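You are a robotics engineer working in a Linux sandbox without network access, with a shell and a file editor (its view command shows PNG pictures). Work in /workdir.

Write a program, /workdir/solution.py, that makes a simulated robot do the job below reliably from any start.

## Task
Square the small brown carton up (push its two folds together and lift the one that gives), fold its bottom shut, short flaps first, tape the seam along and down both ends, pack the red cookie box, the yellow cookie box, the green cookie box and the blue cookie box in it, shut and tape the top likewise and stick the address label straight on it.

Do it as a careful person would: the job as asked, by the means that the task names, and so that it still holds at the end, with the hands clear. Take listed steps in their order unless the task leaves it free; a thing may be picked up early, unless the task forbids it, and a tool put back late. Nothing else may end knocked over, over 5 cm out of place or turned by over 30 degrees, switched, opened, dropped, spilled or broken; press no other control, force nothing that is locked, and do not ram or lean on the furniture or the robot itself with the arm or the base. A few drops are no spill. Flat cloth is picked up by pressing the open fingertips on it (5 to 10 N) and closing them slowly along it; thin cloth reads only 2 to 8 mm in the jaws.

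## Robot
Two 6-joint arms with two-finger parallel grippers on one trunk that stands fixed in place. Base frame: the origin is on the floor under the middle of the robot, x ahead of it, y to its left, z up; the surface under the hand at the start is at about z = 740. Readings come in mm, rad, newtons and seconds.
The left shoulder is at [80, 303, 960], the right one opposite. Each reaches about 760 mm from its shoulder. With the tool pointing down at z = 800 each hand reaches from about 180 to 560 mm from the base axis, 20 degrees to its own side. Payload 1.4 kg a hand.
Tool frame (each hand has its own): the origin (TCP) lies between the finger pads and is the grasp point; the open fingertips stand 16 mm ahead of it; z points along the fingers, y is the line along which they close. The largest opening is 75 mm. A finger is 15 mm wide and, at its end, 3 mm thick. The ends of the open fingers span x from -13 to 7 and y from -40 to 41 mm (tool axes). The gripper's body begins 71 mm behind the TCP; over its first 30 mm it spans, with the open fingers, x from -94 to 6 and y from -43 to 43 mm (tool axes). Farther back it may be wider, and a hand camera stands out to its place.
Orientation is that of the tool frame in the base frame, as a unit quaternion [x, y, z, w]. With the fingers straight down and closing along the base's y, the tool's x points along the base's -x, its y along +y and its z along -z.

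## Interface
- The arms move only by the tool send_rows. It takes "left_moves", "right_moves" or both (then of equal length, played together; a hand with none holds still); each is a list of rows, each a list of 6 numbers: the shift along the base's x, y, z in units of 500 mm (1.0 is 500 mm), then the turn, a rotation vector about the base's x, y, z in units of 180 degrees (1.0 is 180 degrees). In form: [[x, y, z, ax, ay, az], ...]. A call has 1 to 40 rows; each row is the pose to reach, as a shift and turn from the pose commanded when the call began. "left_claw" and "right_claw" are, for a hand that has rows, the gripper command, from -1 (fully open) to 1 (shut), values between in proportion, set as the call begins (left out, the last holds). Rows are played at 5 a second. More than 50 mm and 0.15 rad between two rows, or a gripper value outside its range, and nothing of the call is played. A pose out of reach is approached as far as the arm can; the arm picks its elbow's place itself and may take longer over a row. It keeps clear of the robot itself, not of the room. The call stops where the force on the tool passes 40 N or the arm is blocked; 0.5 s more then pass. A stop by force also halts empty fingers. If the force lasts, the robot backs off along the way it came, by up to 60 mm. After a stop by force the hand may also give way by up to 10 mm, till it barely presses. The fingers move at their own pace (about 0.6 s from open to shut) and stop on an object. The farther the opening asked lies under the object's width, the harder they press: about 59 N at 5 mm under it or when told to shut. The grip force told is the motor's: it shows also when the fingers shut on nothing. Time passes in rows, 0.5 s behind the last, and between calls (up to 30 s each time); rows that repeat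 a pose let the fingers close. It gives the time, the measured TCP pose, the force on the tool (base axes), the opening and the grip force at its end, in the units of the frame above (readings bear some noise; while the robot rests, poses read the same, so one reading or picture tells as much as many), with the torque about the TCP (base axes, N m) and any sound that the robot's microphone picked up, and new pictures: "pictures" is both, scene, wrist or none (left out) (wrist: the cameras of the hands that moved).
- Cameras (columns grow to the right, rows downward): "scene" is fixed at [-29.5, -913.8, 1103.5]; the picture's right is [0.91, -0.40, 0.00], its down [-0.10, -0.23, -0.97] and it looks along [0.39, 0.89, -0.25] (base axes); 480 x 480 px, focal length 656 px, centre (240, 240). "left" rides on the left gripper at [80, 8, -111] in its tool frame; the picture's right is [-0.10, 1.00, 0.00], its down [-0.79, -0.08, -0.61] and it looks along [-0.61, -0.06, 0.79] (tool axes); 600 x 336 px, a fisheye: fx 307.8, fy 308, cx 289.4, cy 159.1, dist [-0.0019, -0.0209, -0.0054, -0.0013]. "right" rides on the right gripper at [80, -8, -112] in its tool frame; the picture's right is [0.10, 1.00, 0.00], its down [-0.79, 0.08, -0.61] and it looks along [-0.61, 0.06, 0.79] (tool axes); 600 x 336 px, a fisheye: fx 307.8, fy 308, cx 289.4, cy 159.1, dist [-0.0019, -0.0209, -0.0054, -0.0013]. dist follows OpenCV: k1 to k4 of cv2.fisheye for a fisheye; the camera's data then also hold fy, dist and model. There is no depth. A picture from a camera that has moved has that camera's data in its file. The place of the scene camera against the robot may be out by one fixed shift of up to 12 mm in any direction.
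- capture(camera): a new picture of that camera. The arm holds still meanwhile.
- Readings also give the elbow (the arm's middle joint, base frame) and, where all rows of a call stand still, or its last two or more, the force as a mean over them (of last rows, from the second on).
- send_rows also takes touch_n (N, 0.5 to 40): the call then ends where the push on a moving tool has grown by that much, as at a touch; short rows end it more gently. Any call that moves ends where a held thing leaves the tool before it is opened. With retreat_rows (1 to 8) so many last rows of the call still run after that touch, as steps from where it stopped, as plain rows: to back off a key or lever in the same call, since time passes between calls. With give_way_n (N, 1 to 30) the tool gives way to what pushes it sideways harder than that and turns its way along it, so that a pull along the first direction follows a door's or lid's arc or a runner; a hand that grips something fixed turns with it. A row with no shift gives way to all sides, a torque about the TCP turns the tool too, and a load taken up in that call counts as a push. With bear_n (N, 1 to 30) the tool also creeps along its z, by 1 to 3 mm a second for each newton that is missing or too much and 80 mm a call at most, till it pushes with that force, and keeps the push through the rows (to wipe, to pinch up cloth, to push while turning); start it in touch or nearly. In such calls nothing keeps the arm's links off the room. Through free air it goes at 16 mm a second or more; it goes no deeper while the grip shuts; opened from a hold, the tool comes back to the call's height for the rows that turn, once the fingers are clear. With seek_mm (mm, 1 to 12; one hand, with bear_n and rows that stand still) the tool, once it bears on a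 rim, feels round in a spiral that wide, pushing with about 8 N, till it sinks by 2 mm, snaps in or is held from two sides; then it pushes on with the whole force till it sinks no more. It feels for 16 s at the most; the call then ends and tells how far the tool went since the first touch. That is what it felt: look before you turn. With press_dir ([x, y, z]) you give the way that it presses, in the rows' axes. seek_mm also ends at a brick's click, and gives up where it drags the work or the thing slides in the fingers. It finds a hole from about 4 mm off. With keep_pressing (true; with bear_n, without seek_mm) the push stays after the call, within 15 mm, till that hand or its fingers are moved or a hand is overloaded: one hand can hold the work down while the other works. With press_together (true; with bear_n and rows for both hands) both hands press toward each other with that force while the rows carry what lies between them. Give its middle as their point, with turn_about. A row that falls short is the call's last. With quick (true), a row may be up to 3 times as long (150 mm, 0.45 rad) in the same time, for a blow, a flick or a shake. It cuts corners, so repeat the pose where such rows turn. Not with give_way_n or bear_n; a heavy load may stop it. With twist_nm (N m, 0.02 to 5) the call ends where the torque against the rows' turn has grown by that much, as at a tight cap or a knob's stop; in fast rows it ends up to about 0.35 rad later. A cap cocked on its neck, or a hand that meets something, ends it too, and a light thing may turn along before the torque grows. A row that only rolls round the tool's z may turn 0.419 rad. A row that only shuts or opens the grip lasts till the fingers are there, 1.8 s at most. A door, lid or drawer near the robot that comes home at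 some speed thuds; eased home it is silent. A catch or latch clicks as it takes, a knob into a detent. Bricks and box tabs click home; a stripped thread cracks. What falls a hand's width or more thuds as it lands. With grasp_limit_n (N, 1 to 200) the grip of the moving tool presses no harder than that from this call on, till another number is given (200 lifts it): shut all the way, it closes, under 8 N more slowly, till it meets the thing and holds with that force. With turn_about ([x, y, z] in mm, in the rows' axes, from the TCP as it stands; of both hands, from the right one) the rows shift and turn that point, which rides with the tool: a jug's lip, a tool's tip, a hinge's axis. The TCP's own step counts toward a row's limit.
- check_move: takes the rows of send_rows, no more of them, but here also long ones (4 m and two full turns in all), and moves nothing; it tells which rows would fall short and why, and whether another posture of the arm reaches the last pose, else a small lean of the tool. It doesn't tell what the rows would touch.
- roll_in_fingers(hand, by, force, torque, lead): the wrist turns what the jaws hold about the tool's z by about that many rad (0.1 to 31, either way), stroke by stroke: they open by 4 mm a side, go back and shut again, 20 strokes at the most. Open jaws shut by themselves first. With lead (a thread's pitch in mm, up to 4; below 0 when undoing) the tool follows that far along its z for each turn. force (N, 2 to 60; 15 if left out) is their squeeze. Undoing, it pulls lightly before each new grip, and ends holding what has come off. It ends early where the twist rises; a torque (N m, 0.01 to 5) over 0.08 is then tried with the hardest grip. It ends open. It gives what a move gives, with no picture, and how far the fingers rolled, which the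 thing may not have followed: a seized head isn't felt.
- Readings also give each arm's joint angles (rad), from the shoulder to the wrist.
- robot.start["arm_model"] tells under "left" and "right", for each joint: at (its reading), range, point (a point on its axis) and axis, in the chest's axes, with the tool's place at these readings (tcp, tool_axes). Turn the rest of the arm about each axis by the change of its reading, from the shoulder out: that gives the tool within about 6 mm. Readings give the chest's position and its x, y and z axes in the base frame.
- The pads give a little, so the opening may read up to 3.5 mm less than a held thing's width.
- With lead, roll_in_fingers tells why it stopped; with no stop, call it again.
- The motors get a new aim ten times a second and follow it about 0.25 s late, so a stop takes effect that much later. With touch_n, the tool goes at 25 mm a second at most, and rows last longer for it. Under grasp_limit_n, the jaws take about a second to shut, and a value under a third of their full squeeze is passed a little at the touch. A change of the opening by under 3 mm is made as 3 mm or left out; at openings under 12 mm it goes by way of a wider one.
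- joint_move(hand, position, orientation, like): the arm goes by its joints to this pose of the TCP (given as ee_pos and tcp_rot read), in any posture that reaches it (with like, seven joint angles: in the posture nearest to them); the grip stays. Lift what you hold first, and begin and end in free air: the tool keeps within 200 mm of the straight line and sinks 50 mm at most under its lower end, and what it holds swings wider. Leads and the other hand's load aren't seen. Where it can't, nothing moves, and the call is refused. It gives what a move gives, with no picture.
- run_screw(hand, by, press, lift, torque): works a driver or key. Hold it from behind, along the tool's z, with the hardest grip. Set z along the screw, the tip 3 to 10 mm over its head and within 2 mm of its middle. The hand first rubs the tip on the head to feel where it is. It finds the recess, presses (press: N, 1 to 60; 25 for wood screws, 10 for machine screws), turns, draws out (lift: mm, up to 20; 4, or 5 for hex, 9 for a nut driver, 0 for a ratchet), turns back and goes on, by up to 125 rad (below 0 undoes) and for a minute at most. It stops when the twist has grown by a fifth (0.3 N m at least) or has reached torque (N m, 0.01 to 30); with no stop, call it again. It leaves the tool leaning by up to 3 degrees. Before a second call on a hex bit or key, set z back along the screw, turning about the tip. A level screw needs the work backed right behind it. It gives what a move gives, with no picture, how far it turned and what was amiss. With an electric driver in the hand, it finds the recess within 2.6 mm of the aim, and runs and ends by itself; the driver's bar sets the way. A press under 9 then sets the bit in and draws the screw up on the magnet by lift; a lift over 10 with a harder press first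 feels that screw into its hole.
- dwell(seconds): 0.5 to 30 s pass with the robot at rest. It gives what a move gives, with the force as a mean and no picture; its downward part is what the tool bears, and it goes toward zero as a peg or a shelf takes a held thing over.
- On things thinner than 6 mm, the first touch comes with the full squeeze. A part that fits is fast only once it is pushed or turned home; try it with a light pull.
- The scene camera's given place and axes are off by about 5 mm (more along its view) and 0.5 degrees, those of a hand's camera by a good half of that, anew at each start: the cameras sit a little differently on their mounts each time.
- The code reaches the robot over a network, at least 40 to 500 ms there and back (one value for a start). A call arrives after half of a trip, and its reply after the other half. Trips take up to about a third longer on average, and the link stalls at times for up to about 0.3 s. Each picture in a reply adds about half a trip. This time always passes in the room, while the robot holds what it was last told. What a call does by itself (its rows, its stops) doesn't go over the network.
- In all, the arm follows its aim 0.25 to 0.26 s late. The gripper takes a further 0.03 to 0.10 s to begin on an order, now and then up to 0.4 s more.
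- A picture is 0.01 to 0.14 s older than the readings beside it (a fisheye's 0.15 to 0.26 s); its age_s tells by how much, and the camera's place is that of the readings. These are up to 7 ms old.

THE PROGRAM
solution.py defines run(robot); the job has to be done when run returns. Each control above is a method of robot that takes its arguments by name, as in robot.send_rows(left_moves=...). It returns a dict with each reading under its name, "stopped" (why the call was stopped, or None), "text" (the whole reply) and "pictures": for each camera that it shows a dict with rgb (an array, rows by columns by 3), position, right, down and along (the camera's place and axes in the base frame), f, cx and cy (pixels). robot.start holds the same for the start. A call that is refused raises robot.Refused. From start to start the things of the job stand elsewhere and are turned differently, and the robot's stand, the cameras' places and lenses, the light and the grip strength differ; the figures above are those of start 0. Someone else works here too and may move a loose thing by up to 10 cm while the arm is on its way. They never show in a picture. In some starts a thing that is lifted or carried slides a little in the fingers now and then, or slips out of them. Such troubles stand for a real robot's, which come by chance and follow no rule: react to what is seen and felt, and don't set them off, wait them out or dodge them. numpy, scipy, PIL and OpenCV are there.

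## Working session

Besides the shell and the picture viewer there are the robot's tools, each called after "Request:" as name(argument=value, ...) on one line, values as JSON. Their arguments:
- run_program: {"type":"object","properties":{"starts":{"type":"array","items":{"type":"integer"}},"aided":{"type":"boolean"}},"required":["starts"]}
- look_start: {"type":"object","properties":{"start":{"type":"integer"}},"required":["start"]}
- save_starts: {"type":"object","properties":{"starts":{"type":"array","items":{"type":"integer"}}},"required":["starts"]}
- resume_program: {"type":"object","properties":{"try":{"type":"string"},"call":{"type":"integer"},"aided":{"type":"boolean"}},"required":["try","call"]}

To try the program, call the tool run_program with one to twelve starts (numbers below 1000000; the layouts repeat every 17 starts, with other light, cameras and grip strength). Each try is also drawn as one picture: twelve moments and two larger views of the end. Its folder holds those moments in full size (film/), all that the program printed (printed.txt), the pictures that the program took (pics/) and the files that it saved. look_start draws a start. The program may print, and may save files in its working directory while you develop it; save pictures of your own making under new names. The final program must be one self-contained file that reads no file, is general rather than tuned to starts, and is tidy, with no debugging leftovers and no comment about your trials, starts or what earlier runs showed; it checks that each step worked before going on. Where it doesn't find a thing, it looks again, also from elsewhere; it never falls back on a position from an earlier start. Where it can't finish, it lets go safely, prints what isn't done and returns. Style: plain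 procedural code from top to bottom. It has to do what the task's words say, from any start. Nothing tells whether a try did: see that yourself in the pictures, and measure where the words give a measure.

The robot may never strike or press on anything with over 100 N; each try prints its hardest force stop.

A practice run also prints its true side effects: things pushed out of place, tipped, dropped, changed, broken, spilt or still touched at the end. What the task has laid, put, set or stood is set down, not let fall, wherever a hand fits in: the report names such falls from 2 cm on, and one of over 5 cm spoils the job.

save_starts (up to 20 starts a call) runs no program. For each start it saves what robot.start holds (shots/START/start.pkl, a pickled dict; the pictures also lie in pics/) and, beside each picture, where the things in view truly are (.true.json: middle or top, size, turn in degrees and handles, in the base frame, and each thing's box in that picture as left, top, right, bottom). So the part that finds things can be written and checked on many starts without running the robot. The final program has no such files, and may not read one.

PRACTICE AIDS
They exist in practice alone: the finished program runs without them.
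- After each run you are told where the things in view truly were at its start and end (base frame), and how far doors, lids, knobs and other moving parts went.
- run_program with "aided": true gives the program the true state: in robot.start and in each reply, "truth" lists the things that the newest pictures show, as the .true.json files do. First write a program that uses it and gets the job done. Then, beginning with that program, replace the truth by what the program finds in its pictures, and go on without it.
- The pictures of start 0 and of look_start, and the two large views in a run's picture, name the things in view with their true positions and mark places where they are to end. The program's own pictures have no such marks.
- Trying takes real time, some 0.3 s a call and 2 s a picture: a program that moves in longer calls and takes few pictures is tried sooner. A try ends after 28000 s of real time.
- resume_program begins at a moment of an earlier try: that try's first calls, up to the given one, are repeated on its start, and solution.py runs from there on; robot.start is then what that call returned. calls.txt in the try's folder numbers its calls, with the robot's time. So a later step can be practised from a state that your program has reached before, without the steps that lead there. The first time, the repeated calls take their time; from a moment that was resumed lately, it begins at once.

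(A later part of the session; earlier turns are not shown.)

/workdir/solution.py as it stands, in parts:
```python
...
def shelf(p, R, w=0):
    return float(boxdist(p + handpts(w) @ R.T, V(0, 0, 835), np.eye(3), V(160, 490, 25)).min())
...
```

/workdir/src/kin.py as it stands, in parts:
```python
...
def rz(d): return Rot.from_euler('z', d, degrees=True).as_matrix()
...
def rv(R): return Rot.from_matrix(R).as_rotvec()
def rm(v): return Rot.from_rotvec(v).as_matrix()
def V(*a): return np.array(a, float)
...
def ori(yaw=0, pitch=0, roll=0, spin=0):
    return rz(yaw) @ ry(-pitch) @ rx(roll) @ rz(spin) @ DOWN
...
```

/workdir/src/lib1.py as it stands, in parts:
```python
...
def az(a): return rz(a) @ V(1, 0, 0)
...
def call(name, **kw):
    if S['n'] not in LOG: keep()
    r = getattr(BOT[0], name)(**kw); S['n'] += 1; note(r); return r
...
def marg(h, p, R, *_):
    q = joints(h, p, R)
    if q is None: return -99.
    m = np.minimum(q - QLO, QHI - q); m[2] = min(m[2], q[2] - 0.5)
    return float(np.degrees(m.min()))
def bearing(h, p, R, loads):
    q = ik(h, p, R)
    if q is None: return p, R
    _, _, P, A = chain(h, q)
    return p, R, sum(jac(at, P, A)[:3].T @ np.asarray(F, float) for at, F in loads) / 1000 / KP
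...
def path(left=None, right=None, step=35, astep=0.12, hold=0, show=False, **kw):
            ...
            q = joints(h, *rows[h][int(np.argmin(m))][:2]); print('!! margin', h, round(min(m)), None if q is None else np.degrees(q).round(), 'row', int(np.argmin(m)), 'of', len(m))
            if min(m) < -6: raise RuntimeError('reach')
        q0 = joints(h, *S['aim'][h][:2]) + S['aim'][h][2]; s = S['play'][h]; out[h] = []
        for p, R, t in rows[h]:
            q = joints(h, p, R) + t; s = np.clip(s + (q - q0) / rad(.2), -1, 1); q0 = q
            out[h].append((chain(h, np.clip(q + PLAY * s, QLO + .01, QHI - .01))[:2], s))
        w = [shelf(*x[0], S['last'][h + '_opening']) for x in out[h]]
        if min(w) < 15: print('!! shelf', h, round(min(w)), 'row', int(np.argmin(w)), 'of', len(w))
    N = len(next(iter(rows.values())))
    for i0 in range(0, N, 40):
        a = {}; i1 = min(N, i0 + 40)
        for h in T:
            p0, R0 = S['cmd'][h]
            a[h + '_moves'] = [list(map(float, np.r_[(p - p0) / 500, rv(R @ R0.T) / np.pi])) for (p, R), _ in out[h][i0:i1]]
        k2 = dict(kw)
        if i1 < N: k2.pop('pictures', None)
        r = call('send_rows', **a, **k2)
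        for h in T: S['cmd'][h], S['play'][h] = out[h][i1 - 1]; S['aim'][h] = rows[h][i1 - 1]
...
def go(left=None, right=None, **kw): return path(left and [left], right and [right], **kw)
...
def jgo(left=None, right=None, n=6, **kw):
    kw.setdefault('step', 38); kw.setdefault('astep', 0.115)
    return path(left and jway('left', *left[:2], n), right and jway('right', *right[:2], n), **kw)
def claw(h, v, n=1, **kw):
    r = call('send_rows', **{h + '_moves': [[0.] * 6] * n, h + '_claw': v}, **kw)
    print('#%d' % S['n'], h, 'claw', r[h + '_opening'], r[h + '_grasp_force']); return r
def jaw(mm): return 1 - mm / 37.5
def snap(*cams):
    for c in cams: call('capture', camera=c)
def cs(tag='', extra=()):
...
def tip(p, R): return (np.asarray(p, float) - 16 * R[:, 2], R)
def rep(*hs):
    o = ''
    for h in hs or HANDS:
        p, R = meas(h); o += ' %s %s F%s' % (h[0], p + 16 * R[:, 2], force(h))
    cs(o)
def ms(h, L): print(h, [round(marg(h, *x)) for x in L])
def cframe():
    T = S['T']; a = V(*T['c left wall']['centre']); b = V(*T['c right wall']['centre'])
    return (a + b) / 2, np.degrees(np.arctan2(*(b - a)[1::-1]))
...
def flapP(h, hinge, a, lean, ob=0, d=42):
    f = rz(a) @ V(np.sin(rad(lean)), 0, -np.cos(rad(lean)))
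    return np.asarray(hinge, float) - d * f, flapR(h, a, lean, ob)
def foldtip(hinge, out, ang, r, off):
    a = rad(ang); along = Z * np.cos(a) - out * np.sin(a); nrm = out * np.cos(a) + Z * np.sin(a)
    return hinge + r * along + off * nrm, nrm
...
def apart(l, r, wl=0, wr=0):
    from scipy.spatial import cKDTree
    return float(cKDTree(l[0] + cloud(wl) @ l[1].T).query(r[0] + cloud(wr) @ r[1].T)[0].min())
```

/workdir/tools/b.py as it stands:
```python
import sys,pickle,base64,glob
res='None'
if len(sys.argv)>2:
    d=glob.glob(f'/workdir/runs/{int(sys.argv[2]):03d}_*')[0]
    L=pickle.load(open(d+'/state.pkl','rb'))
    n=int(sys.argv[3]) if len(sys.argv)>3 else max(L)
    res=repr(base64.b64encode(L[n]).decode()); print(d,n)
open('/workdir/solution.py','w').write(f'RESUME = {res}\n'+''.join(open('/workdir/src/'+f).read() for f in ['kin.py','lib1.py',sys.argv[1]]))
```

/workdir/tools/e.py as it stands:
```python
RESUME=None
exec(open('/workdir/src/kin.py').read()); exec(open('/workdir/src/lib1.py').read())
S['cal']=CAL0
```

```bash
cd /workdir; cat > src/p1.py <<'EOF'
def main():
    def P(h,ang,d,r=55,off=5,F=0,b=50,up=0):
        T=S['T']; c,a=cframe(); u=az(a); e=az(a+T['c left wall']['now']); g=1 if h=='left' else -1; out=g*np.cross(Z,e)
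        hinge=V(*T['c %s wall'%h]['centre'])+e*(75-d); hinge[2]=912
        t,nn=foldtip(hinge,out,ang,r,off); t=t+Z*up
        return bearing(h,*tip(t,ori(a if g>0 else a+180,b)),[(t,-F*nn)])
    h='left'
    jgo(left=P(h,0,20,60,35,up=60),left_claw=1); cs()
    go(left=P(h,0,20,60,15),hold=1); rep(h)
    for x,d,r in ((20,20,60),(45,25,58),(70,45,52),(90,60,48),(105,70,45),(118,70,45)):
        go(left=P(h,x,d,r,F=min(1+x/15,5)),hold=1,step=8); rep(h)
    snap('scene')
    path(left=[P(h,x,70,45) for x in (100,80,60)],hold=1,step=10); rep(h)
    go(left=P(h,60,70,up=70),pictures='both'); rep()
EOF
python3 tools/b.py p1.py 43 30
```

```text
/workdir/runs/043_start0 30
```

Request:
resume_program(try="043_start0", call=30, aided=true)

```text
start 0: the program ran to its end; ended at 72 s after 11 calls; force stops 0; side effects: post carton back bottom is still touched; picture: runs/045_start0/film.png
truly, at the start (base frame, mm): small brown carton middle [350.0, 84.0, 741.0], turned -99.0 degrees; red cookie box middle [305.0, 311.0, 759.0], turned -77.0 degrees; small brown carton inside top [306.0, 91.0, 818.0], turned -99.0 degrees; yellow cookie box middle [413.0, 425.0, 759.0], turned -144.0 degrees; green cookie box middle [437.0, 292.0, 759.0], turned -54.0 degrees; blue cookie box middle [534.0, 454.0, 759.0], turned 179.0 degrees; address label middle [371.0, -434.0, 815.0], turned -90.0 degrees; small brown carton back bottom flap middle [239.0, -50.0, 750.0], turned to 0.0 degrees (shut 90.0, open 0.0); small brown carton back wall middle [326.0, -64.0, 750.0], turned to 178.0 degrees (shut 90.0, open 0.0); small brown carton right wall middle [322.0, -89.0, 744.0], turned to 2.0 degrees (shut 90.0, open 0.0); small brown carton front bottom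 flap middle [263.0, 98.0, 741.0], turned to 0.0 degrees (shut 90.0, open 0.0); small brown carton left bottom flap middle [271.0, 122.0, 748.0], turned to 0.0 degrees (shut 90.0, open 0.0); small brown carton left wall middle [354.0, 108.0, 748.0], turned to 2.0 degrees (shut 90.0, open 0.0); small brown carton back top flap middle [413.0, -78.0, 750.0], turned to 0.0 degrees (shut 90.0, open 0.0); small brown carton right top flap middle [405.0, -103.0, 744.0], turned to -0.0 degrees (shut 90.0, open 0.0); small brown carton front top flap middle [437.0, 70.0, 741.0], turned to 0.0 degrees (shut 90.0, open 0.0)
truly, at the end (base frame, mm): small brown carton middle [240.0, -5.0, 865.0], turned -89.0 degrees; red cookie box middle [305.0, 311.0, 759.0], turned -77.0 degrees; small brown carton inside top [317.0, -4.0, 910.0], turned -89.0 degrees; green cookie box middle [437.0, 292.0, 759.0], turned -54.0 degrees; blue cookie box middle [534.0, 454.0, 759.0], turned 179.0 degrees; address label middle [371.0, -434.0, 815.0], turned -90.0 degrees; small brown carton back bottom flap middle [393.0, -9.0, 953.0], turned to 0.4 degrees (shut 90.0, open 0.0); small brown carton left bottom flap middle [314.0, 60.0, 929.0], turned to 64.2 degrees (shut 90.0, open 0.0); small brown carton back wall middle [393.0, -9.0, 865.0], turned to 92.6 degrees (shut 90.0, open 0.0); small brown carton right bottom flap middle [318.0, -109.0, 950.0], turned to -0.0 degrees (shut 90.0, open 0.0); small brown carton front bottom flap middle [239.0, -5.0, 953.0], turned to -1.3 degrees (shut 90.0, open 0.0); small brown carton right wall middle [319.0, -109.0, 865.0], turned to 87.4 degrees (shut 90.0, open 0.0); small brown carton left wall middle [315.0, 95.0, 865.0], turned to 87.4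 degrees (shut 90.0, open 0.0); small brown carton back top flap middle [394.0, -9.0, 778.0], turned to -0.7 degrees (shut 90.0, open 0.0); small brown carton right top flap middle [318.0, -109.0, 781.0], turned to -0.0 degrees (shut 90.0, open 0.0); small brown carton left top flap middle [315.0, 95.0, 781.0], turned to 0.0 degrees (shut 90.0, open 0.0)
truly, parts that move: small brown carton back bottom flap turns from 90 (shut) to 0 (open) degrees: 0 at the start, -0.1 to 0.6 on the way, 0.4 at the end; small brown carton back wall turns from 90 (shut) to 0 (open) degrees: 178 at the start, 92.1 to 178 on the way, 92.6 at the end; small brown carton right wall turns from 90 (shut) to 0 (open) degrees: 2 at the start, 2 to 87.9 on the way, 87.4 at the end; small brown carton front bottom flap turns from 90 (shut) to 0 (open) degrees: 0 at the start, -3.7 to 0 on the way, -1.3 at the end; small brown carton left bottom flap turns from 90 (shut) to 0 (open) degrees: 0 at the start, 0 to 124.4 on the way, 64.2 at the end; small brown carton left wall turns from 90 (shut) to 0 (open) degrees: 2 at the start, 2 to 87.9 on the way, 87.4 at the end; small brown carton back top flap turns from 90 (shut) to 0 (open) degrees: 0 at the start, -1.9 to 0.2 on the way, -0.7 at the end; small brown carton right top flap turns from 90 (shut) to 0 (open) degrees: -0 at the start, -0 to -0 on the way, -0 at the end
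#31  mid [321.   6. 866.] y-90 t90 th=79.5 
#32  l [379.  111.6 971.3] F[ 2.8 -0.3  0.5] mid [321.   6. 866.] y-90 t90 th=79.5 
#33  l [373.   83.6 967.5] F[1.1 2.4 0.2] mid [321.   4. 866.] y-90 t90 th=80.3 Lb=15 
#34  l [365.4  64.2 952.2] F[1.6 3.2 1.8] mid [320.  -6. 866.] y-90 t90 th=87.9 Lb=35 
#35  l [361.3  50.  937.2] F[3.1 1.3 4. ] mid [318.  -6. 866.] y-89 t90 th=86.5 Fb=-1 Lb=60 
#36  l [357.3  48.1 930. ] F[5.2 0.9 7.3] mid [316.  -7. 865.] y-88 t90 th=86.2 Bt=-1 Fb=-3 Lb=69 
#37  l [354.7  48.3 927.5] F[3.7 0.  7.8] mid [314.  -8. 865.] y-88 t90 th=86.2 Bt=-2 Fb=-4 Lb=71 
#38  l [323.7  56.2 892.1] F[ 0.7 -3.1  4.4] mid [316.  -6. 865.] y-89 t90 th=86.9 Bt=-1 Fb=-1 Lb=124 
#40  l [317.2  57.9 938.2] F[ 0.7 -0.1 -0.9] mid [316.  -7. 865.] y-89 t90 th=87.4 Fb=-1 Lb=64 
#41  l [ 318.4   49.2 1013.6] F[-0.7  1.  -1.6] r [394.7 -41.1 940.2] F[2.2 1.6 2.9] mid [317.  -7. 865.] y-89 t90 th=87.4 Fb=-1 Lb=64 
calls 41
```

```bash
cd /workdir; cat >> src/lib1.py <<'EOF'
def shortP(h,ang,d,r=55,off=5,F=0,b=50,up=0):
    T=S['T']; c,a=cframe(); u=az(a); e=az(a+T['c left wall']['now']); g=1 if h=='left' else -1; out=g*np.cross(Z,e)
    hinge=V(*T['c %s wall'%h]['centre'])+e*(75-d); hinge[2]=912
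    t,nn=foldtip(hinge,out,ang,r,off); t=t+Z*up
    return bearing(h,*tip(t,ori(a if g>0 else a+180,b)),[(t,-F*nn)])
def up(h,d): p,R=S['aim'][h][:2]; return p+Z*d,R
def back(h,d): p,R=S['aim'][h][:2]; return p-R[:,2]*d,R
EOF
cat > src/p1.py <<'EOF'
def main():
    P=shortP
    claw('right',jaw(30),3)
    p,R=back('right',70)
    go(right=(p,R)); jgo(right=P('right',0,70,60,35,up=60),right_claw=1); cs()
    c,a=cframe(); H=V(*S['T']['c back wall']['centre'])-az(a)*45; H[2]=914
    g=flapP('left',H,a+90,0,22,38)
    jgo(left=(g[0]-g[1][:,2]*70,g[1]),left_claw=jaw(30)); go(left=g,hold=1); cs(); claw('left',1,4); cs()
    h='right'
    go(right=P(h,0,40,60,15),hold=1); rep(h)
    for x,d,r in ((20,40,60),(45,50,58),(70,70,52),(90,70,48),(100,70,45)):
        go(right=P(h,x,d,r,F=min(1+x/15,5)),hold=1,step=8); rep(h)
    path(right=[P(h,x,70,45) for x in (80,60)],hold=1,step=10); rep(h)
    go(right=P(h,60,70,up=70),pictures='both'); rep()
    c,a=cframe(); c[2]=914; p,R=S['aim']['left'][:2]
    c1=V(380,-30,924)
    L=[(c+(c1-c)*min(1,.3+k/115)+rz(k)@(p-c),rz(k)@R) for k in (0,20,40,60,80,100,113)]; ms('left',L)
    jgo(right=tip(V(300,-280,1000),ori(60,40)))
    path(left=L+[(L[-1][0]-Z*10,L[-1][1])],hold=1,pictures='scene'); cs()
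    c,a=cframe(); c[2]=914; n=az(a+90)
    def Q(ang,r=55,off=5,F=0,b=45,up=0):
        t,nn=foldtip(c-77*n,-n,ang,r,off); t=t+Z*up
        return bearing('right',*tip(t,ori(a+90,b)),[(t,-F*nn)])
    print([round(marg('right',*Q(x))) for x in (0,30,60,90)],[round(apart(S['aim']['left'],Q(x))) for x in (0,30,60,90)])
    jgo(right=Q(0,55,35,up=60)); go(right=Q(0,55,15),hold=1); rep('right')
    for x,F in ((10,2),(20,3),(30,4),(40,5),(50,5)):
        go(right=Q(x,F=F),hold=1,step=8); rep('right')
    snap('scene')
EOF
python3 tools/b.py p1.py 45 41
```

```text
/workdir/runs/045_start0 41
```

Request:
resume_program(try="045_start0", call=41, aided=true)

```text
start 0: the program crashed; ended at 99 s after 16 calls; force stops 0; side effects: post carton back bottom is still touched; picture: runs/046_start0/film.png
truly, at the start (base frame, mm): small brown carton middle [350.0, 84.0, 741.0], turned -99.0 degrees; red cookie box middle [305.0, 311.0, 759.0], turned -77.0 degrees; small brown carton inside top [306.0, 91.0, 818.0], turned -99.0 degrees; yellow cookie box middle [413.0, 425.0, 759.0], turned -144.0 degrees; green cookie box middle [437.0, 292.0, 759.0], turned -54.0 degrees; blue cookie box middle [534.0, 454.0, 759.0], turned 179.0 degrees; address label middle [371.0, -434.0, 815.0], turned -90.0 degrees; small brown carton back bottom flap middle [239.0, -50.0, 750.0], turned to 0.0 degrees (shut 90.0, open 0.0); small brown carton back wall middle [326.0, -64.0, 750.0], turned to 178.0 degrees (shut 90.0, open 0.0); small brown carton right wall middle [322.0, -89.0, 744.0], turned to 2.0 degrees (shut 90.0, open 0.0); small brown carton front bottom flap middle [263.0, 98.0, 741.0], turned to 0.0 degrees (shut 90.0, open 0.0); small brown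 carton left bottom flap middle [271.0, 122.0, 748.0], turned to 0.0 degrees (shut 90.0, open 0.0); small brown carton left wall middle [354.0, 108.0, 748.0], turned to 2.0 degrees (shut 90.0, open 0.0); small brown carton back top flap middle [413.0, -78.0, 750.0], turned to 0.0 degrees (shut 90.0, open 0.0); small brown carton right top flap middle [405.0, -103.0, 744.0], turned to -0.0 degrees (shut 90.0, open 0.0); small brown carton front top flap middle [437.0, 70.0, 741.0], turned to 0.0 degrees (shut 90.0, open 0.0)
truly, at the end (base frame, mm): small brown carton middle [408.0, -98.0, 866.0], turned 24.0 degrees; red cookie box middle [305.0, 311.0, 759.0], turned -77.0 degrees; yellow cookie box middle [413.0, 425.0, 759.0], turned -144.0 degrees; address label middle [371.0, -434.0, 815.0], turned -90.0 degrees; small brown carton back bottom flap middle [353.0, 45.0, 954.0], turned to -0.4 degrees (shut 90.0, open 0.0); small brown carton left bottom flap middle [320.0, -56.0, 929.0], turned to 64.2 degrees (shut 90.0, open 0.0); small brown carton back wall middle [353.0, 45.0, 866.0], turned to 93.2 degrees (shut 90.0, open 0.0); small brown carton left wall middle [288.0, -68.0, 866.0], turned to 86.8 degrees (shut 90.0, open 0.0); small brown carton right bottom flap middle [443.0, 4.0, 932.0], turned to 58.3 degrees (shut 90.0, open 0.0); small brown carton front bottom flap middle [408.0, -99.0, 953.0], turned to -1.3 degrees (shut 90.0, open 0.0); small brown carton back top flap middle [353.0, 45.0, 778.0], turned to -0.1 degrees (shut 90.0, open 0.0); small brown carton right wall middle [473.0, 15.0, 866.0], turned to 86.8 degrees (shut 90.0, open 0.0); small brown carton left top flap middle [288.0, -68.0, 781.0], turned to 0.0 degrees (shut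 90.0, open 0.0); small brown carton front top flap middle [408.0, -97.0, 778.0], turned to 1.0 degrees (shut 90.0, open 0.0); label feeder middle [397.0, -434.0, 777.0], turned -90.0 degrees; red tape gun middle [444.0, -260.0, 769.0], turned 20.0 degrees
truly, parts that move: small brown carton back bottom flap turns from 90 (shut) to 0 (open) degrees: 0 at the start, -0.4 to 0.6 on the way, -0.4 at the end; small brown carton back wall turns from 90 (shut) to 0 (open) degrees: 178 at the start, 92.1 to 178 on the way, 93.2 at the end; small brown carton right wall turns from 90 (shut) to 0 (open) degrees: 2 at the start, 2 to 87.9 on the way, 86.8 at the end; small brown carton front bottom flap turns from 90 (shut) to 0 (open) degrees: 0 at the start, -3.7 to 0 on the way, -1.3 at the end; small brown carton left bottom flap turns from 90 (shut) to 0 (open) degrees: 0 at the start, 0 to 124.4 on the way, 64.2 at the end; small brown carton left wall turns from 90 (shut) to 0 (open) degrees: 2 at the start, 2 to 87.9 on the way, 86.8 at the end; small brown carton back top flap turns from 90 (shut) to 0 (open) degrees: 0 at the start, -1.9 to 0.2 on the way, -0.1 at the end; small brown carton right top flap turns from 90 (shut) to 0 (open) degrees: -0 at the start, -0 to -0 on the way, -0 at the end
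#42 right claw 30.0 0.0
#44  mid [317.  -7. 865.] y-89 t90 th=87.4 Fb=-1 Lb=64 
#46  mid [317.  -7. 865.] y-89 t90 th=87.4 Fb=-1 Lb=66 
#47 left claw 2.0 58.9
#47  mid [316.  -7. 865.] y-89 t90 th=86.8 Fb=-1 Ft=1 Lb=64 
#48  r [ 352.6 -125.8  971.1] F[1.1 0.1 0.6] mid [316.  -6. 865.] y-89 t90 th=86.6 Fb=-1 Lb=64 
#49  r [353.3 -95.4 968.5] F[ 0.7 -3.2  1. ] mid [316.  -6. 865.] y-89 t90 th=86.6 Fb=-1 Lb=64 Rb=17 
#50  r [350.4 -76.  952.9] F[ 2.6 -2.9  3.1] mid [316.  -6. 865.] y-89 t90 th=86.6 Fb=-1 Lb=64 Rb=39 
#51  r [343.2 -64.2 936. ] F[ 3.1 -2.4  3.8] mid [314.  -6. 865.] y-89 t90 th=87 Bt=-1 Fb=-1 Lb=64 Rb=64 
#52  r [326.8 -64.6 910.2] F[ 0.4 -0.5  5.3] mid [314.  -7. 865.] y-89 t90 th=87.4 Bt=-1 Fb=-1 Ft=2 Lb=64 Rb=99 
#53  r [319.5 -69.3 900. ] F[0.  1.9 3.5] mid [314.  -7. 865.] y-89 t90 th=87.4 Bt=-1 Fb=-1 Ft=2 Lb=64 Rb=115 
#54  r [322.3 -72.  938.8] F[ 1.4  0.3 -0.3] mid [314.  -7. 865.] y-89 t90 th=87.3 Fb=-1 Lb=64 Rb=58 
#55  l [392.1  32.1 935.6] F[0.7 0.4 3.7] r [ 321.9  -63.7 1013. ] F[-1.1  0.  -0.7] mid [314.  -7. 865.] y-89 t90 th=87.3 Fb=-1 Ft=1 Lb=64 Rb=58 
left [19, 28, 33, 35, 31, 24, 17]
#57  mid [380. -26. 866.] y24 t90 th=86.8 Fb=-1 Ft=1 Lb=64 Rb=58 
[-12, -5, 3, 11] [111, 82, 59, 50]
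!! margin right -99 None row 11 of 12
calls 57
Traceback (most recent call last):
  File "solution.py", line 102, in run
    try: main()
         ~~~~^^
  File "solution.py", line 274, in main
    jgo(right=Q(0,55,35,up=60)); go(right=Q(0,55,15),hold=1); rep('right')
    ~~~^^^^^^^^^^^^^^^^^^^^^^^^
  File "solution.py", line 184, in jgo
    return path(left and jway('left', *left[:2], n), right and jway('right', *right[:2], n), **kw)
  File "solution.py", line 148, in path
    if min(m) < -6: raise RuntimeError('reach')
                    ^^^^^^^^^^^^^^^^^^^^^^^^^^^
RuntimeError: reach
```

```bash
cd /workdir; cat > src/p1.py <<'EOF'
def main():
    c,a=cframe(); c[2]=914; n=az(a+90)
    def Q(ang,r=55,off=5,F=0,b=50,up=0):
        t,nn=foldtip(c-77*n-az(a)*10,-n,ang,r,off); t=t+Z*up
        return bearing('right',*tip(t,ori(a+65,b)),[(t,-F*nn)])
    print([round(marg('right',*Q(x))) for x in (0,30,60,90)],[round(apart(S['aim']['left'],Q(x))) for x in (0,30,60,90)])
    go(right=Q(0,55,45,up=20)); go(right=Q(0,55,15),hold=1); rep('right')
    for x,F in ((10,2),(20,3),(30,4),(40,5),(50,5),(65,5),(80,5),(92,5)):
        go(right=Q(x,F=F),hold=1,step=8); rep('right')
    snap('scene')
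    call('dwell',seconds=30)
    path(right=[Q(x) for x in (80,60,40,20)],hold=1,step=10); rep('right')
EOF
python3 tools/b.py p1.py 46 57
```

```text
/workdir/runs/046_start0 57
```

Request:
resume_program(try="046_start0", call=57, aided=true)

```text
start 0: the program ran to its end; ended at 144 s after 13 calls; force stops 0; side effects: post carton back bottom is still touched; post carton front bottom is still touched; post carton left bottom is still touched; picture: runs/047_start0/film.png
truly, at the start (base frame, mm): small brown carton middle [350.0, 84.0, 741.0], turned -99.0 degrees; red cookie box middle [305.0, 311.0, 759.0], turned -77.0 degrees; small brown carton inside top [306.0, 91.0, 818.0], turned -99.0 degrees; yellow cookie box middle [413.0, 425.0, 759.0], turned -144.0 degrees; green cookie box middle [437.0, 292.0, 759.0], turned -54.0 degrees; blue cookie box middle [534.0, 454.0, 759.0], turned 179.0 degrees; address label middle [371.0, -434.0, 815.0], turned -90.0 degrees; small brown carton back bottom flap middle [239.0, -50.0, 750.0], turned to 0.0 degrees (shut 90.0, open 0.0); small brown carton back wall middle [326.0, -64.0, 750.0], turned to 178.0 degrees (shut 90.0, open 0.0); small brown carton right wall middle [322.0, -89.0, 744.0], turned to 2.0 degrees (shut 90.0, open 0.0); small brown carton front bottom flap middle [263.0, 98.0, 741.0], turned to 0.0 degrees (shut 90.0, open 0.0); small brown carton left bottom flap middle [271.0, 122.0, 748.0], turned to 0.0 degrees (shut 90.0, open 0.0); small brown carton left wall middle [354.0, 108.0, 748.0], turned to 2.0 degrees (shut 90.0, open 0.0); small brown carton back top flap middle [413.0, -78.0, 750.0], turned to 0.0 degrees (shut 90.0, open 0.0); small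 brown carton right top flap middle [405.0, -103.0, 744.0], turned to -0.0 degrees (shut 90.0, open 0.0); small brown carton front top flap middle [437.0, 70.0, 741.0], turned to 0.0 degrees (shut 90.0, open 0.0)
truly, at the end (base frame, mm): small brown carton middle [405.0, -80.0, 865.0], turned 25.0 degrees; red cookie box middle [305.0, 311.0, 759.0], turned -77.0 degrees; yellow cookie box middle [413.0, 425.0, 759.0], turned -144.0 degrees; address label middle [371.0, -434.0, 815.0], turned -90.0 degrees; small brown carton front bottom flap middle [405.0, -79.0, 953.0], turned to 2.0 degrees (shut 90.0, open 0.0); small brown carton back bottom flap middle [345.0, 59.0, 953.0], turned to 2.9 degrees (shut 90.0, open 0.0); small brown carton left bottom flap middle [314.0, -38.0, 928.0], turned to 64.5 degrees (shut 90.0, open 0.0); small brown carton back wall middle [345.0, 61.0, 865.0], turned to 91.3 degrees (shut 90.0, open 0.0); small brown carton left wall middle [282.0, -52.0, 865.0], turned to 88.7 degrees (shut 90.0, open 0.0); small brown carton right bottom flap middle [438.0, 20.0, 932.0], turned to 58.3 degrees (shut 90.0, open 0.0); small brown carton back top flap middle [344.0, 63.0, 778.0], turned to -3.4 degrees (shut 90.0, open 0.0); small brown carton left top flap middle [282.0, -52.0, 781.0], turned to 0.0 degrees (shut 90.0, open 0.0); small brown carton front top flap middle [404.0, -78.0, 778.0], turned to 2.9 degrees (shut 90.0, open 0.0); small brown carton right top flap middle [467.0, 33.0, 781.0], turned to -0.0 degrees (shut 90.0, open 0.0); red tape gun middle [444.0, -260.0, 769.0], turned 20.0 degrees; carton leaflet middle [651.0, 85.0, 873.0], turned -93.0 degrees
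truly, parts that move: small brown carton back bottom flap turns from 90 (shut) to 0 (open) degrees: 0 at the start, -0.5 to 3 on the way, 2.9 at the end; small brown carton back wall turns from 90 (shut) to 0 (open) degrees: 178 at the start, 91.2 to 178 on the way, 91.3 at the end; small brown carton right wall turns from 90 (shut) to 0 (open) degrees: 2 at the start, 2 to 88.8 on the way, 88.7 at the end; small brown carton front bottom flap turns from 90 (shut) to 0 (open) degrees: 0 at the start, -1.3 to 3.7 on the way, 2 at the end; small brown carton left bottom flap turns from 90 (shut) to 0 (open) degrees: 0 at the start, 0 to 66.4 on the way, 64.5 at the end; small brown carton left wall turns from 90 (shut) to 0 (open) degrees: 2 at the start, 2 to 88.8 on the way, 88.7 at the end; small brown carton back top flap turns from 90 (shut) to 0 (open) degrees: 0 at the start, -3.4 to 3.6 on the way, -3.4 at the end; small brown carton right top flap turns from 90 (shut) to 0 (open) degrees: -0 at the start, -0 to -0 on the way, -0 at the end
[27, 34, 42, 42] [108, 80, 54, 42]
#59  r [ 409.6 -115.1  967.3] F[ 0.7 -1.   0.3] mid [380. -26. 866.] y24 t90 th=86.7 Fb=-1 Lb=64 Rb=58 
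#60  r [399.8 -94.  969.7] F[ 4.4 -2.7  0.5] mid [380. -21. 868.] y24 t92 th=88.8 Bb=2 Fb=4 Lb=64 Rb=58 
#61  r [398.2 -90.4 964.9] F[ 3.8 -3.   0.3] mid [378. -16. 867.] y25 t91 th=88.7 Bb=3 Bt=3 Fb=4 Lb=64 Rb=58 
#62  r [395.2 -86.9 956.5] F[ 2.2 -4.9 -0.5] mid [376. -10. 866.] y25 t90 th=88.7 Bb=3 Bt=4 Fb=3 Ft=1 Lb=64 Rb=58 
#63  r [393.4 -85.7 947.9] F[ 3.5 -6.2  1.1] mid [374.  -8. 865.] y25 t90 th=88.6 Bb=3 Bt=3 Fb=3 Lb=64 Rb=58 
#64  r [393.8 -84.8 939.9] F[ 4.4 -6.   1.2] mid [374.  -8. 865.] y25 t90 th=88.6 Bb=3 Bt=2 Fb=3 Ft=-1 Lb=64 Rb=58 
#65  r [393.1 -84.2 925.9] F[ 3.6 -6.5  3.8] mid [373.  -6. 865.] y25 t90 th=88.6 Bb=3 Bt=1 Fb=3 Ft=-3 Lb=64 Rb=58 
#66  r [395.4 -80.7 919.7] F[ 2.6 -9.   7.4] mid [372.  -4. 865.] y25 t90 th=88.6 Bb=3 Bt=2 Fb=4 Ft=-5 Lb=64 Rb=58 
#67  r [398.6 -78.1 915.5] F[ 1.1 -8.7  9.3] mid [371.  -2. 865.] y25 t90 th=88.7 Bb=3 Bt=2 Fb=4 Ft=-7 Lb=64 Rb=58 
#70  r [397.3 -89.2 966.1] F[-2.1  0.  -0.9] mid [374. -10. 865.] y25 t90 th=88.7 Bb=3 Bt=-3 Fb=2 Ft=3 Lb=64 Rb=58 
calls 70
```

```bash
cd /workdir; cat > src/p1.py <<'EOF'
def main():
    P=shortP
    claw('right',jaw(30),3)
    p,R=back('right',70)
    go(right=(p,R)); jgo(right=P('right',0,70,60,35,up=60),right_claw=1); cs()
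    c,a=cframe(); H=V(*S['T']['c back wall']['centre'])-az(a)*80; H[2]=914
    def G(b,F=0):
        p,R=flapP('left',H,a+90,b,58,52); return bearing('left',p,R,[(H,-F*Z)])
    g=G(0); ms('left',[G(b) for b in (0,20,40,60,80)])
    jgo(left=(g[0]-g[1][:,2]*70,g[1]),left_claw=jaw(24)); go(left=g,hold=1); cs(); claw('left',1,4); cs()
    h='right'
    go(right=P(h,0,40,60,15),hold=1); rep(h)
    for x,d,r in ((45,50,58),(90,70,48),(110,75,45),(130,75,42),(150,75,40)):
        go(right=P(h,x,d,r,F=min(1+x/15,5),b=np.interp(x,(90,150),(50,30))),hold=1,step=8); rep(h)
    call('dwell',seconds=30); cs()
    path(right=[P(h,x,70,45) for x in (120,100,80,60)],hold=1,step=10); rep(h)
    go(right=P(h,60,70,up=70)); rep()
    c,a=cframe(); c[2]=912
    def D(hh): return tip(c+Z*hh+az(a+90)*-15,ori(a+90,20))
    ms('right',[D(70),D(0)]); print([round(apart(G(b),D(0),0,75)) for b in (0,30,60,80)])
    jgo(right=D(70),right_claw=-1); cs()
    for hh in (35,20,10,0): go(right=D(hh),hold=1,step=10); rep('right')
    for b in (15,30,45,60): go(left=G(b,3),hold=1,step=10); rep('left')
    snap('scene')
    go(right=D(90)); cs()
    go(left=G(78,3),hold=1,step=10,pictures='scene'); rep('left')
EOF
python3 tools/b.py p1.py 45 41
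```

```text
/workdir/runs/045_start0 41
```

Request:
resume_program(try="045_start0", call=41, aided=true)

```text
start 0: the program crashed; ended at 120 s after 14 calls; force stops 0; side effects: post carton back bottom is still touched; post carton right bottom is still touched; picture: runs/048_start0/film.png
truly, at the start (base frame, mm): small brown carton middle [350.0, 84.0, 741.0], turned -99.0 degrees; red cookie box middle [305.0, 311.0, 759.0], turned -77.0 degrees; small brown carton inside top [306.0, 91.0, 818.0], turned -99.0 degrees; yellow cookie box middle [413.0, 425.0, 759.0], turned -144.0 degrees; green cookie box middle [437.0, 292.0, 759.0], turned -54.0 degrees; blue cookie box middle [534.0, 454.0, 759.0], turned 179.0 degrees; address label middle [371.0, -434.0, 815.0], turned -90.0 degrees; small brown carton back bottom flap middle [239.0, -50.0, 750.0], turned to 0.0 degrees (shut 90.0, open 0.0); small brown carton back wall middle [326.0, -64.0, 750.0], turned to 178.0 degrees (shut 90.0, open 0.0); small brown carton right wall middle [322.0, -89.0, 744.0], turned to 2.0 degrees (shut 90.0, open 0.0); small brown carton front bottom flap middle [263.0, 98.0, 741.0], turned to 0.0 degrees (shut 90.0, open 0.0); small brown carton left bottom flap middle [271.0, 122.0, 748.0], turned to 0.0 degrees (shut 90.0, open 0.0); small brown carton left wall middle [354.0, 108.0, 748.0], turned to 2.0 degrees (shut 90.0, open 0.0); small brown carton back top flap middle [413.0, -78.0, 750.0], turned to 0.0 degrees (shut 90.0, open 0.0); small brown carton right top flap middle [405.0, -103.0, 744.0], turned to -0.0 degrees (shut 90.0, open 0.0); small brown carton front top flap middle [437.0, 70.0, 741.0], turned to 0.0 degrees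 (shut 90.0, open 0.0)
truly, at the end (base frame, mm): small brown carton middle [237.0, -26.0, 866.0], turned -89.0 degrees; red cookie box middle [305.0, 311.0, 759.0], turned -77.0 degrees; small brown carton inside top [314.0, -24.0, 911.0], turned -89.0 degrees; address label middle [371.0, -434.0, 815.0], turned -90.0 degrees; small brown carton right bottom flap middle [315.0, -102.0, 881.0], turned to 148.9 degrees (shut 90.0, open 0.0); small brown carton right wall middle [317.0, -122.0, 867.0], turned to 93.0 degrees (shut 90.0, open 0.0); small brown carton back bottom flap middle [390.0, -14.0, 955.0], turned to -0.7 degrees (shut 90.0, open 0.0); small brown carton left bottom flap middle [313.0, 48.0, 929.0], turned to 64.0 degrees (shut 90.0, open 0.0); small brown carton right top flap middle [317.0, -122.0, 782.0], turned to -0.0 degrees (shut 90.0, open 0.0); small brown carton back wall middle [390.0, -14.0, 867.0], turned to 87.0 degrees (shut 90.0, open 0.0); small brown carton front bottom flap middle [236.0, -26.0, 954.0], turned to -1.5 degrees (shut 90.0, open 0.0); small brown carton left wall middle [311.0, 81.0, 866.0], turned to 93.0 degrees (shut 90.0, open 0.0); small brown carton front top flap middle [238.0, -26.0, 778.0], turned to 0.7 degrees (shut 90.0, open 0.0); small brown carton back top flap middle [391.0, -14.0, 779.0], turned to -0.3 degrees (shut 90.0, open 0.0); small brown carton left top flap middle [312.0, 81.0, 781.0], turned to 0.0 degrees (shut 90.0, open 0.0); red tape gun middle [444.0, -260.0, 769.0], turned 20.0 degrees
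truly, parts that move: small brown carton back bottom flap turns from 90 (shut) to 0 (open) degrees: 0 at the start, -0.8 to 0.4 on the way, -0.7 at the end; small brown carton back wall turns from 90 (shut) to 0 (open) degrees: 178 at the start, 87 to 178 on the way, 87 at the end; small brown carton right wall turns from 90 (shut) to 0 (open) degrees: 2 at the start, 2 to 93 on the way, 93 at the end; small brown carton front bottom flap turns from 90 (shut) to 0 (open) degrees: 0 at the start, -2.7 to 0 on the way, -1.5 at the end; small brown carton left bottom flap turns from 90 (shut) to 0 (open) degrees: 0 at the start, 0 to 64.2 on the way, 64 at the end; small brown carton left wall turns from 90 (shut) to 0 (open) degrees: 2 at the start, 2 to 93 on the way, 93 at the end; small brown carton back top flap turns from 90 (shut) to 0 (open) degrees: 0 at the start, -0.7 to 0 on the way, -0.3 at the end; small brown carton right top flap turns from 90 (shut) to 0 (open) degrees: -0 at the start, -0 to -0 on the way, -0 at the end
#42 right claw 30.0 0.0
#44  mid [317.  -7. 865.] y-89 t90 th=87.4 Fb=-1 Lb=64 
left [35, 43, 29, 13, -7]
#46  mid [317.  -7. 865.] y-89 t90 th=87.4 Fb=-1 Lb=64 
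#47 left claw 2.0 59.0
#47  mid [314.  -6. 865.] y-89 t90 th=86.6 Fb=-1 Lb=64 
#48  r [ 351.9 -124.7  972.1] F[ 0.2 -0.9  0.8] mid [314.  -6. 865.] y-89 t90 th=86.6 Fb=-1 Lb=64 
#49  r [343.3 -81.5 945.4] F[ 0.5 -4.3  0.5] mid [314.  -5. 865.] y-89 t90 th=86 Fb=-3 Lb=64 Rb=38 
#50  r [343.1 -70.6 932.5] F[ 1.3 -5.8 11.4] mid [314.  -4. 865.] y-89 t90 th=86.7 Fb=-2 Lb=64 Rb=62 
#51  r [318.5 -65.7 897. ] F[0.6 0.7 3.1] mid [314.  -6. 866.] y-89 t90 th=87.3 Fb=-2 Lb=64 Rb=117 
#52  r [310.2 -82.7 878.4] F[-1.2  0.8  1.5] mid [314. -14. 866.] y-89 t90 th=92.9 Fb=-2 Lb=64 Rb=142 
#53  r [311.1 -93.9 875.9] F[-0.7  4.   0.2] mid [314. -20. 866.] y-89 t90 th=93 Fb=-2 Lb=64 Rb=149 
#54  mid [314. -20. 866.] y-89 t90 th=93 Fb=-2 Lb=64 Rb=149 
calls 54
Traceback (most recent call last):
  File "solution.py", line 102, in run
    try: main()
         ~~~~^^
  File "solution.py", line 265, in main
    path(right=[P(h,x,70,45) for x in (120,100,80,60)],hold=1,step=10); rep(h)
    ~~~~^^^^^^^^^^^^^^^^^^^^^^^^^^^^^^^^^^^^^^^^^^^^^^^^^^^^^^^^^^^^^^
  File "solution.py", line 163, in path
    r = call('send_rows', **a, **k2)
  File "solution.py", line 108, in call
    r = getattr(BOT[0], name)(**kw); S['n'] += 1; note(r); return r
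Refused: row 1 steps farther than a row can; nothing moved
```

```bash
cd /workdir; python3 - <<'EOF'
s=open('src/lib1.py').read()
s=s.replace("""    N = len(next(iter(rows.values())))
""","""    o2 = {h: [] for h in T}; r2 = {h: [] for h in T}; prev = {h: S['cmd'][h] for h in T}
    for i in range(len(next(iter(rows.values())))):
        n = int(np.ceil(max(max(np.linalg.norm(out[h][i][0][0] - prev[h][0]) / 48, np.linalg.norm(rv(out[h][i][0][1] @ prev[h][1].T)) / .145, 1e-6) for h in T)))
        for h in T:
            (p0, R0), (p, R) = prev[h], out[h][i][0]; w = rv(R @ R0.T)
            o2[h] += [((p0 + (p - p0) * s, rm(w * s) @ R0), out[h][i][1]) for s in np.arange(1, n + 1) / n]; r2[h] += [rows[h][i]] * n; prev[h] = (p, R)
    out, rows = o2, r2
    N = len(next(iter(rows.values())))
""")
open('src/lib1.py','w').write(s)
EOF
cat > src/p1.py <<'EOF'
def main():
    P=shortP
    c,a=cframe(); H=V(*S['T']['c back wall']['centre'])-az(a)*80; H[2]=914
    def G(b,F=0):
        p,R=flapP('left',H,a+90,b,58,52); return bearing('left',p,R,[(H,-F*Z)])
    h='right'
    path(right=[P(h,x,70,45,b=np.interp(x,(90,150),(50,30))) for x in (140,120,100,80,60)],hold=1,step=10); rep(h)
    go(right=P(h,60,70,up=70)); rep()
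    c,a=cframe(); c[2]=912
    def D(hh): return tip(c+Z*hh+az(a+90)*-15,ori(a+90,20))
    ms('right',[D(70),D(0)]); print([round(apart(G(b),D(0),0,75)) for b in (0,30,60,80)])
    jgo(right=D(70),right_claw=-1); cs()
    for hh in (35,20,10,0): go(right=D(hh),hold=1,step=10); rep('right')
    for b in (15,30,45,60): go(left=G(b,3),hold=1,step=10); rep('left')
    snap('scene')
    go(right=D(90)); cs()
    go(left=G(70,3),hold=1,step=10,pictures='scene'); rep('left')
EOF
python3 tools/b.py p1.py 48 54
```

```text
/workdir/runs/048_start0 54
```

Request:
resume_program(try="048_start0", call=54, aided=true)

```text
start 0: the program ran to its end; ended at 141 s after 14 calls; force stops 0; side effects: post carton back bottom is still touched; post carton front bottom is still touched; picture: runs/049_start0/film.png
truly, at the start (base frame, mm): small brown carton middle [350.0, 84.0, 741.0], turned -99.0 degrees; red cookie box middle [305.0, 311.0, 759.0], turned -77.0 degrees; small brown carton inside top [306.0, 91.0, 818.0], turned -99.0 degrees; yellow cookie box middle [413.0, 425.0, 759.0], turned -144.0 degrees; green cookie box middle [437.0, 292.0, 759.0], turned -54.0 degrees; blue cookie box middle [534.0, 454.0, 759.0], turned 179.0 degrees; address label middle [371.0, -434.0, 815.0], turned -90.0 degrees; small brown carton back bottom flap middle [239.0, -50.0, 750.0], turned to 0.0 degrees (shut 90.0, open 0.0); small brown carton back wall middle [326.0, -64.0, 750.0], turned to 178.0 degrees (shut 90.0, open 0.0); small brown carton right wall middle [322.0, -89.0, 744.0], turned to 2.0 degrees (shut 90.0, open 0.0); small brown carton front bottom flap middle [263.0, 98.0, 741.0], turned to 0.0 degrees (shut 90.0, open 0.0); small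 brown carton left bottom flap middle [271.0, 122.0, 748.0], turned to 0.0 degrees (shut 90.0, open 0.0); small brown carton left wall middle [354.0, 108.0, 748.0], turned to 2.0 degrees (shut 90.0, open 0.0); small brown carton back top flap middle [413.0, -78.0, 750.0], turned to 0.0 degrees (shut 90.0, open 0.0); small brown carton right top flap middle [405.0, -103.0, 744.0], turned to -0.0 degrees (shut 90.0, open 0.0); small brown carton front top flap middle [437.0, 70.0, 741.0], turned to 0.0 degrees (shut 90.0, open 0.0)
truly, at the end (base frame, mm): small brown carton middle [236.0, -20.0, 867.0], turned -89.0 degrees; red cookie box middle [305.0, 311.0, 759.0], turned -77.0 degrees; small brown carton inside top [313.0, -17.0, 912.0], turned -89.0 degrees; address label middle [371.0, -434.0, 815.0], turned -90.0 degrees; small brown carton left bottom flap middle [312.0, 47.0, 914.0], turned to 88.5 degrees (shut 90.0, open 0.0); small brown carton left wall middle [311.0, 84.0, 866.0], turned to 90.4 degrees (shut 90.0, open 0.0); small brown carton back bottom flap middle [354.0, -15.0, 932.0], turned to 67.7 degrees (shut 90.0, open 0.0); small brown carton front bottom flap middle [224.0, -18.0, 953.0], turned to -17.7 degrees (shut 90.0, open 0.0); small brown carton back wall middle [390.0, -15.0, 868.0], turned to 89.6 degrees (shut 90.0, open 0.0); small brown carton right bottom flap middle [314.0, -80.0, 915.0], turned to 90.6 degrees (shut 90.0, open 0.0); small brown carton left top flap middle [312.0, 83.0, 781.0], turned to 0.0 degrees (shut 90.0, open 0.0); small brown carton right wall middle [315.0, -119.0, 870.0], turned to 90.4 degrees (shut 90.0, open 0.0); small brown carton back top flap middle [389.0, -17.0, 781.0], turned to 1.4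 degrees (shut 90.0, open 0.0); small brown carton front top flap middle [237.0, -21.0, 779.0], turned to -0.7 degrees (shut 90.0, open 0.0); small brown carton right top flap middle [316.0, -121.0, 785.0], turned to -0.0 degrees (shut 90.0, open 0.0); carton leaflet middle [651.0, 85.0, 873.0], turned -93.0 degrees
truly, parts that move: small brown carton back bottom flap turns from 90 (shut) to 0 (open) degrees: 0 at the start, -0.8 to 67.7 on the way, 67.7 at the end; small brown carton back wall turns from 90 (shut) to 0 (open) degrees: 178 at the start, 87 to 178 on the way, 89.6 at the end; small brown carton right wall turns from 90 (shut) to 0 (open) degrees: 2 at the start, 2 to 93 on the way, 90.4 at the end; small brown carton front bottom flap turns from 90 (shut) to 0 (open) degrees: 0 at the start, -17.7 to 0 on the way, -17.7 at the end; small brown carton left bottom flap turns from 90 (shut) to 0 (open) degrees: 0 at the start, 0 to 90.9 on the way, 88.5 at the end; small brown carton left wall turns from 90 (shut) to 0 (open) degrees: 2 at the start, 2 to 93 on the way, 90.4 at the end; small brown carton back top flap turns from 90 (shut) to 0 (open) degrees: 0 at the start, -0.7 to 1.4 on the way, 1.4 at the end; small brown carton right top flap turns from 90 (shut) to 0 (open) degrees: -0 at the start, -0 to -0 on the way, -0 at the end
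#55  r [318.  -86.1 937.9] F[ 0.   0.3 -1.4] mid [313. -18. 866.] y-89 t90 th=92.4 Fb=-2 Lb=64 Rb=91 
#56  l [391.2  55.2 956.6] F[-0.8  0.4 -0.1] r [ 315.9  -75.  1013.1] F[-1.6 -0.4 -2.5] mid [313. -18. 866.] y-89 t90 th=92.4 Fb=-2 Lb=64 Rb=91 
right [14, 30]
[58, 52, 40, 39]
#57  mid [314. -18. 866.] y-89 t90 th=92.4 Fb=-2 Lb=64 Rb=91 
#58  r [297.2 -18.7 946.2] F[2.1 1.5 0.6] mid [313. -18. 866.] y-89 t90 th=92.3 Fb=-2 Lb=64 Rb=91 
#59  r [297.3 -19.5 931.2] F[0.5 0.5 1.2] mid [313. -18. 866.] y-89 t90 th=92.3 Fb=-2 Lb=76 Rb=91 
#60  r [297.  -19.5 923.1] F[-0.4 -0.5  0.9] mid [313. -18. 866.] y-89 t90 th=92.3 Fb=-2 Lb=83 Rb=91 
#61  r [297.  -19.7 914.1] F[ 0.4 -0.8  1.2] mid [313. -18. 866.] y-89 t90 th=92.2 Fb=-2 Lb=91 Rb=91 
#62  l [378.2  54.4 954.3] F[3.2 0.8 4.7] mid [312. -16. 865.] y-88 t90 th=91.7 Bb=14 Fb=-2 Ft=1 Lb=90 Rb=91 
#63  l [367.6  54.3 950.5] F[1.6 0.2 3.1] mid [312. -16. 865.] y-88 t90 th=91.7 Bb=29 Fb=-2 Ft=2 Lb=90 Rb=91 
#64  l [358.4  54.4 943.7] F[0.8 0.  4. ] mid [312. -16. 866.] y-88 t90 th=91.8 Bb=44 Fb=-2 Ft=1 Lb=90 Rb=91 
#65  l [352.6  54.  934.7] F[0.8 0.4 4.2] mid [314. -17. 865.] y-88 t90 th=91.8 Bb=59 Bt=1 Fb=-4 Lb=90 Rb=91 
#67  mid [314. -17. 865.] y-88 t90 th=91.7 Bb=59 Bt=1 Fb=-4 Lb=89 Rb=91 
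#68  l [349.   52.7 930.7] F[ 0.7  3.4 11.5] mid [313. -18. 868.] y-89 t89 th=90.3 Bb=68 Bt=1 Fb=-18 Lb=88 Rb=91 
calls 68
```

```bash
cd /workdir
sed -n '/^def main/,$p' runs/014_start0/solution.py; sed -n '/^def main/,$p' runs/017_start0/solution.py; cat tools/iks.py; cat > /tmp/t.py <<'EOF'
exec(open('/workdir/tools/e.py').read())
for b in (0,20,45):
  for c in ((314,-17),(380,-30),(400,-60)):
    o=[]
    for a in (0,30,60,75,90,115):
        H=V(*c,914)+rz(a)@V(77,80,0); p=flapP('left',H,a,b,58,52); o.append((round(marg('left',*p)),round(shelf(*p))))
    print(b,c,o)
for c in ((380,-30),(400,-60),(350,-60)):
  for s in (-70,-40,0):
    print(c,s,[(round(marg('left',*p)),round(shelf(*p))) for b in (70,80,88) for p in [tip(V(*c,925)+az(25)*s+az(-65)*20,ori(-65,b))]])
EOF
python3 /tmp/t.py
```

```text
def main():
    jgo(right=(V(300,-260,900),ori(0,10)),hold=2,pictures='wrist'); gs()
    t=S['T']['red tape gun']; G=rz(t['yaw']); c=V(*t['centre'])
    p=c+G@V(-48,-18,0); p[2]=769; R=G@ori(0,25)
    go(right=(p-70*R[:,2],R),hold=2,right_claw=-0.4,show=True)
    go(right=(p,R),step=15,hold=2,pictures='both',show=True)
    claw('right',1,3); gs()
    go(right=(p+Z*60,R),step=10,hold=3,pictures='both',show=True); gs()
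    go(right=(p+Z*150,R),step=20,hold=3,pictures='both',show=True); gs()
    call('dwell',seconds=3); gs(); print(force('right'),S['last']['right_torque'])
    m=rz(200)@V(1,0,0)
    T=guntool(V(440,-30,850),gunR(m,50),-48,25); print(T[0],np.degrees(ik('right',*T)))
    jgo(right=T,hold=3,pictures='both',show=True,step=30,astep=0.1); gs()
def main():
    m=rz(182)@V(1,0,0)
    pr,G=gunmeas()
    go(right=guncmd(pr+Z*40,gunR(m,55)),step=20); gp(te())
    for e,F in ((75,10),(100,10),(120,8),(140,8)):
        G=gunR(m,e); p0=V(325,-110,753)
        jgo(right=guncmd(p0+Z*40,G),step=30,hold=1); gp(te())
        go(right=guncmd(p0,G,-F*Z),step=10,hold=3); gp(te())
        for d in (25,50):
            go(right=guncmd(p0+m*d,G,-F*Z),step=5,hold=1); gp(d)
        snap('scene')
        go(right=guncmd(p0+m*50+Z*40,G),step=10,hold=1); gp('up')
    snap('scene')
import sys; sys.path.insert(0,'/workdir/src')
from kin import *
ROL=V(142,-52,0)
def gunR(m,e):
    e=np.radians(e); gx=-(m*np.cos(e)+V(0,0,1)*np.sin(e)); gy=-m*np.sin(e)+V(0,0,1)*np.cos(e)
    return np.c_[gx,gy,np.cross(gx,gy)]
def tool(pr,G,gx,p,flip=False):
    Rt=ori(180,-p) if flip else ori(0,p)
    return pr+G@(V(gx,-18,0)-ROL),G@Rt
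def poses(c,m,top,e1=90,e2=42,e3=28):
    Z=V(0,0,1);c=V(c[0],c[1],top)
    return [(c-115*m-50*Z,e1),(c-115*m+5*Z,e1),(c-60*m+12*Z,60),(c+12*Z,45),(c+115*m+5*Z,e2),(c+115*m-55*Z,e2),(c+115*m-55*Z,e3)]
if __name__=='__main__':
  for top in (846,921):
   for flip in (False,True):
    for gx,p in ((-45,30),(-45,45),(-60,55),(-75,70)):
      res=[]
      for ps in range(0,360,15):
        m=rz(ps)@V(1,0,0); best=(-99,)
        for cx in range(260,561,30):
          for cy in range(-210,241,30):
            w=99
            for pr,e in poses((cx,cy),m,top):
                w=min(w,margin('right',*tool(pr,gunR(m,e),gx,p,flip)))
                if w<best[0] or w<-5: break
            else: best=(round(w),cx,cy)
        if best[0]>-5: res.append((ps,)+best)
      print(top,flip,gx,p,res)
0 (314, -17) [(35, 228), (39, 125), (29, 77), (34, 77), (33, 77), (-4, 77)]
0 (380, -30) [(34, 289), (52, 177), (37, 90), (40, 77), (39, 77), (9, 77)]
0 (400, -60) [(36, 307), (59, 194), (44, 102), (47, 80), (39, 77), (7, 77)]
20 (314, -17) [(43, 201), (29, 111), (33, 75), (33, 75), (25, 75), (-22, 75)]
20 (380, -30) [(42, 257), (41, 162), (39, 87), (40, 75), (29, 75), (-17, 75)]
20 (400, -60) [(44, 275), (48, 180), (47, 98), (40, 78), (30, 75), (-26, 75)]
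45 (314, -17) [(25, 159), (18, 92), (28, 66), (20, 66), (-3, 66), (-51, 66)]
45 (380, -30) [(40, 205), (28, 146), (36, 74), (23, 66), (13, 66), (-99, 66)]
45 (400, -60) [(47, 219), (35, 164), (37, 85), (23, 70), (11, 67), (-99, 68)]
(380, -30) -70 [(38, 80), (30, 78), (13, 83)]
(380, -30) -40 [(40, 106), (32, 106), (14, 110)]
(380, -30) 0 [(44, 141), (36, 142), (16, 146)]
(400, -60) -70 [(46, 99), (35, 98), (17, 103)]
(400, -60) -40 [(49, 125), (37, 126), (18, 130)]
(400, -60) 0 [(53, 161), (39, 162), (20, 166)]
(350, -60) -70 [(39, 53), (31, 48), (13, 53)]
(350, -60) -40 [(40, 77), (33, 76), (14, 80)]
(350, -60) 0 [(43, 112), (35, 112), (16, 116)]
```

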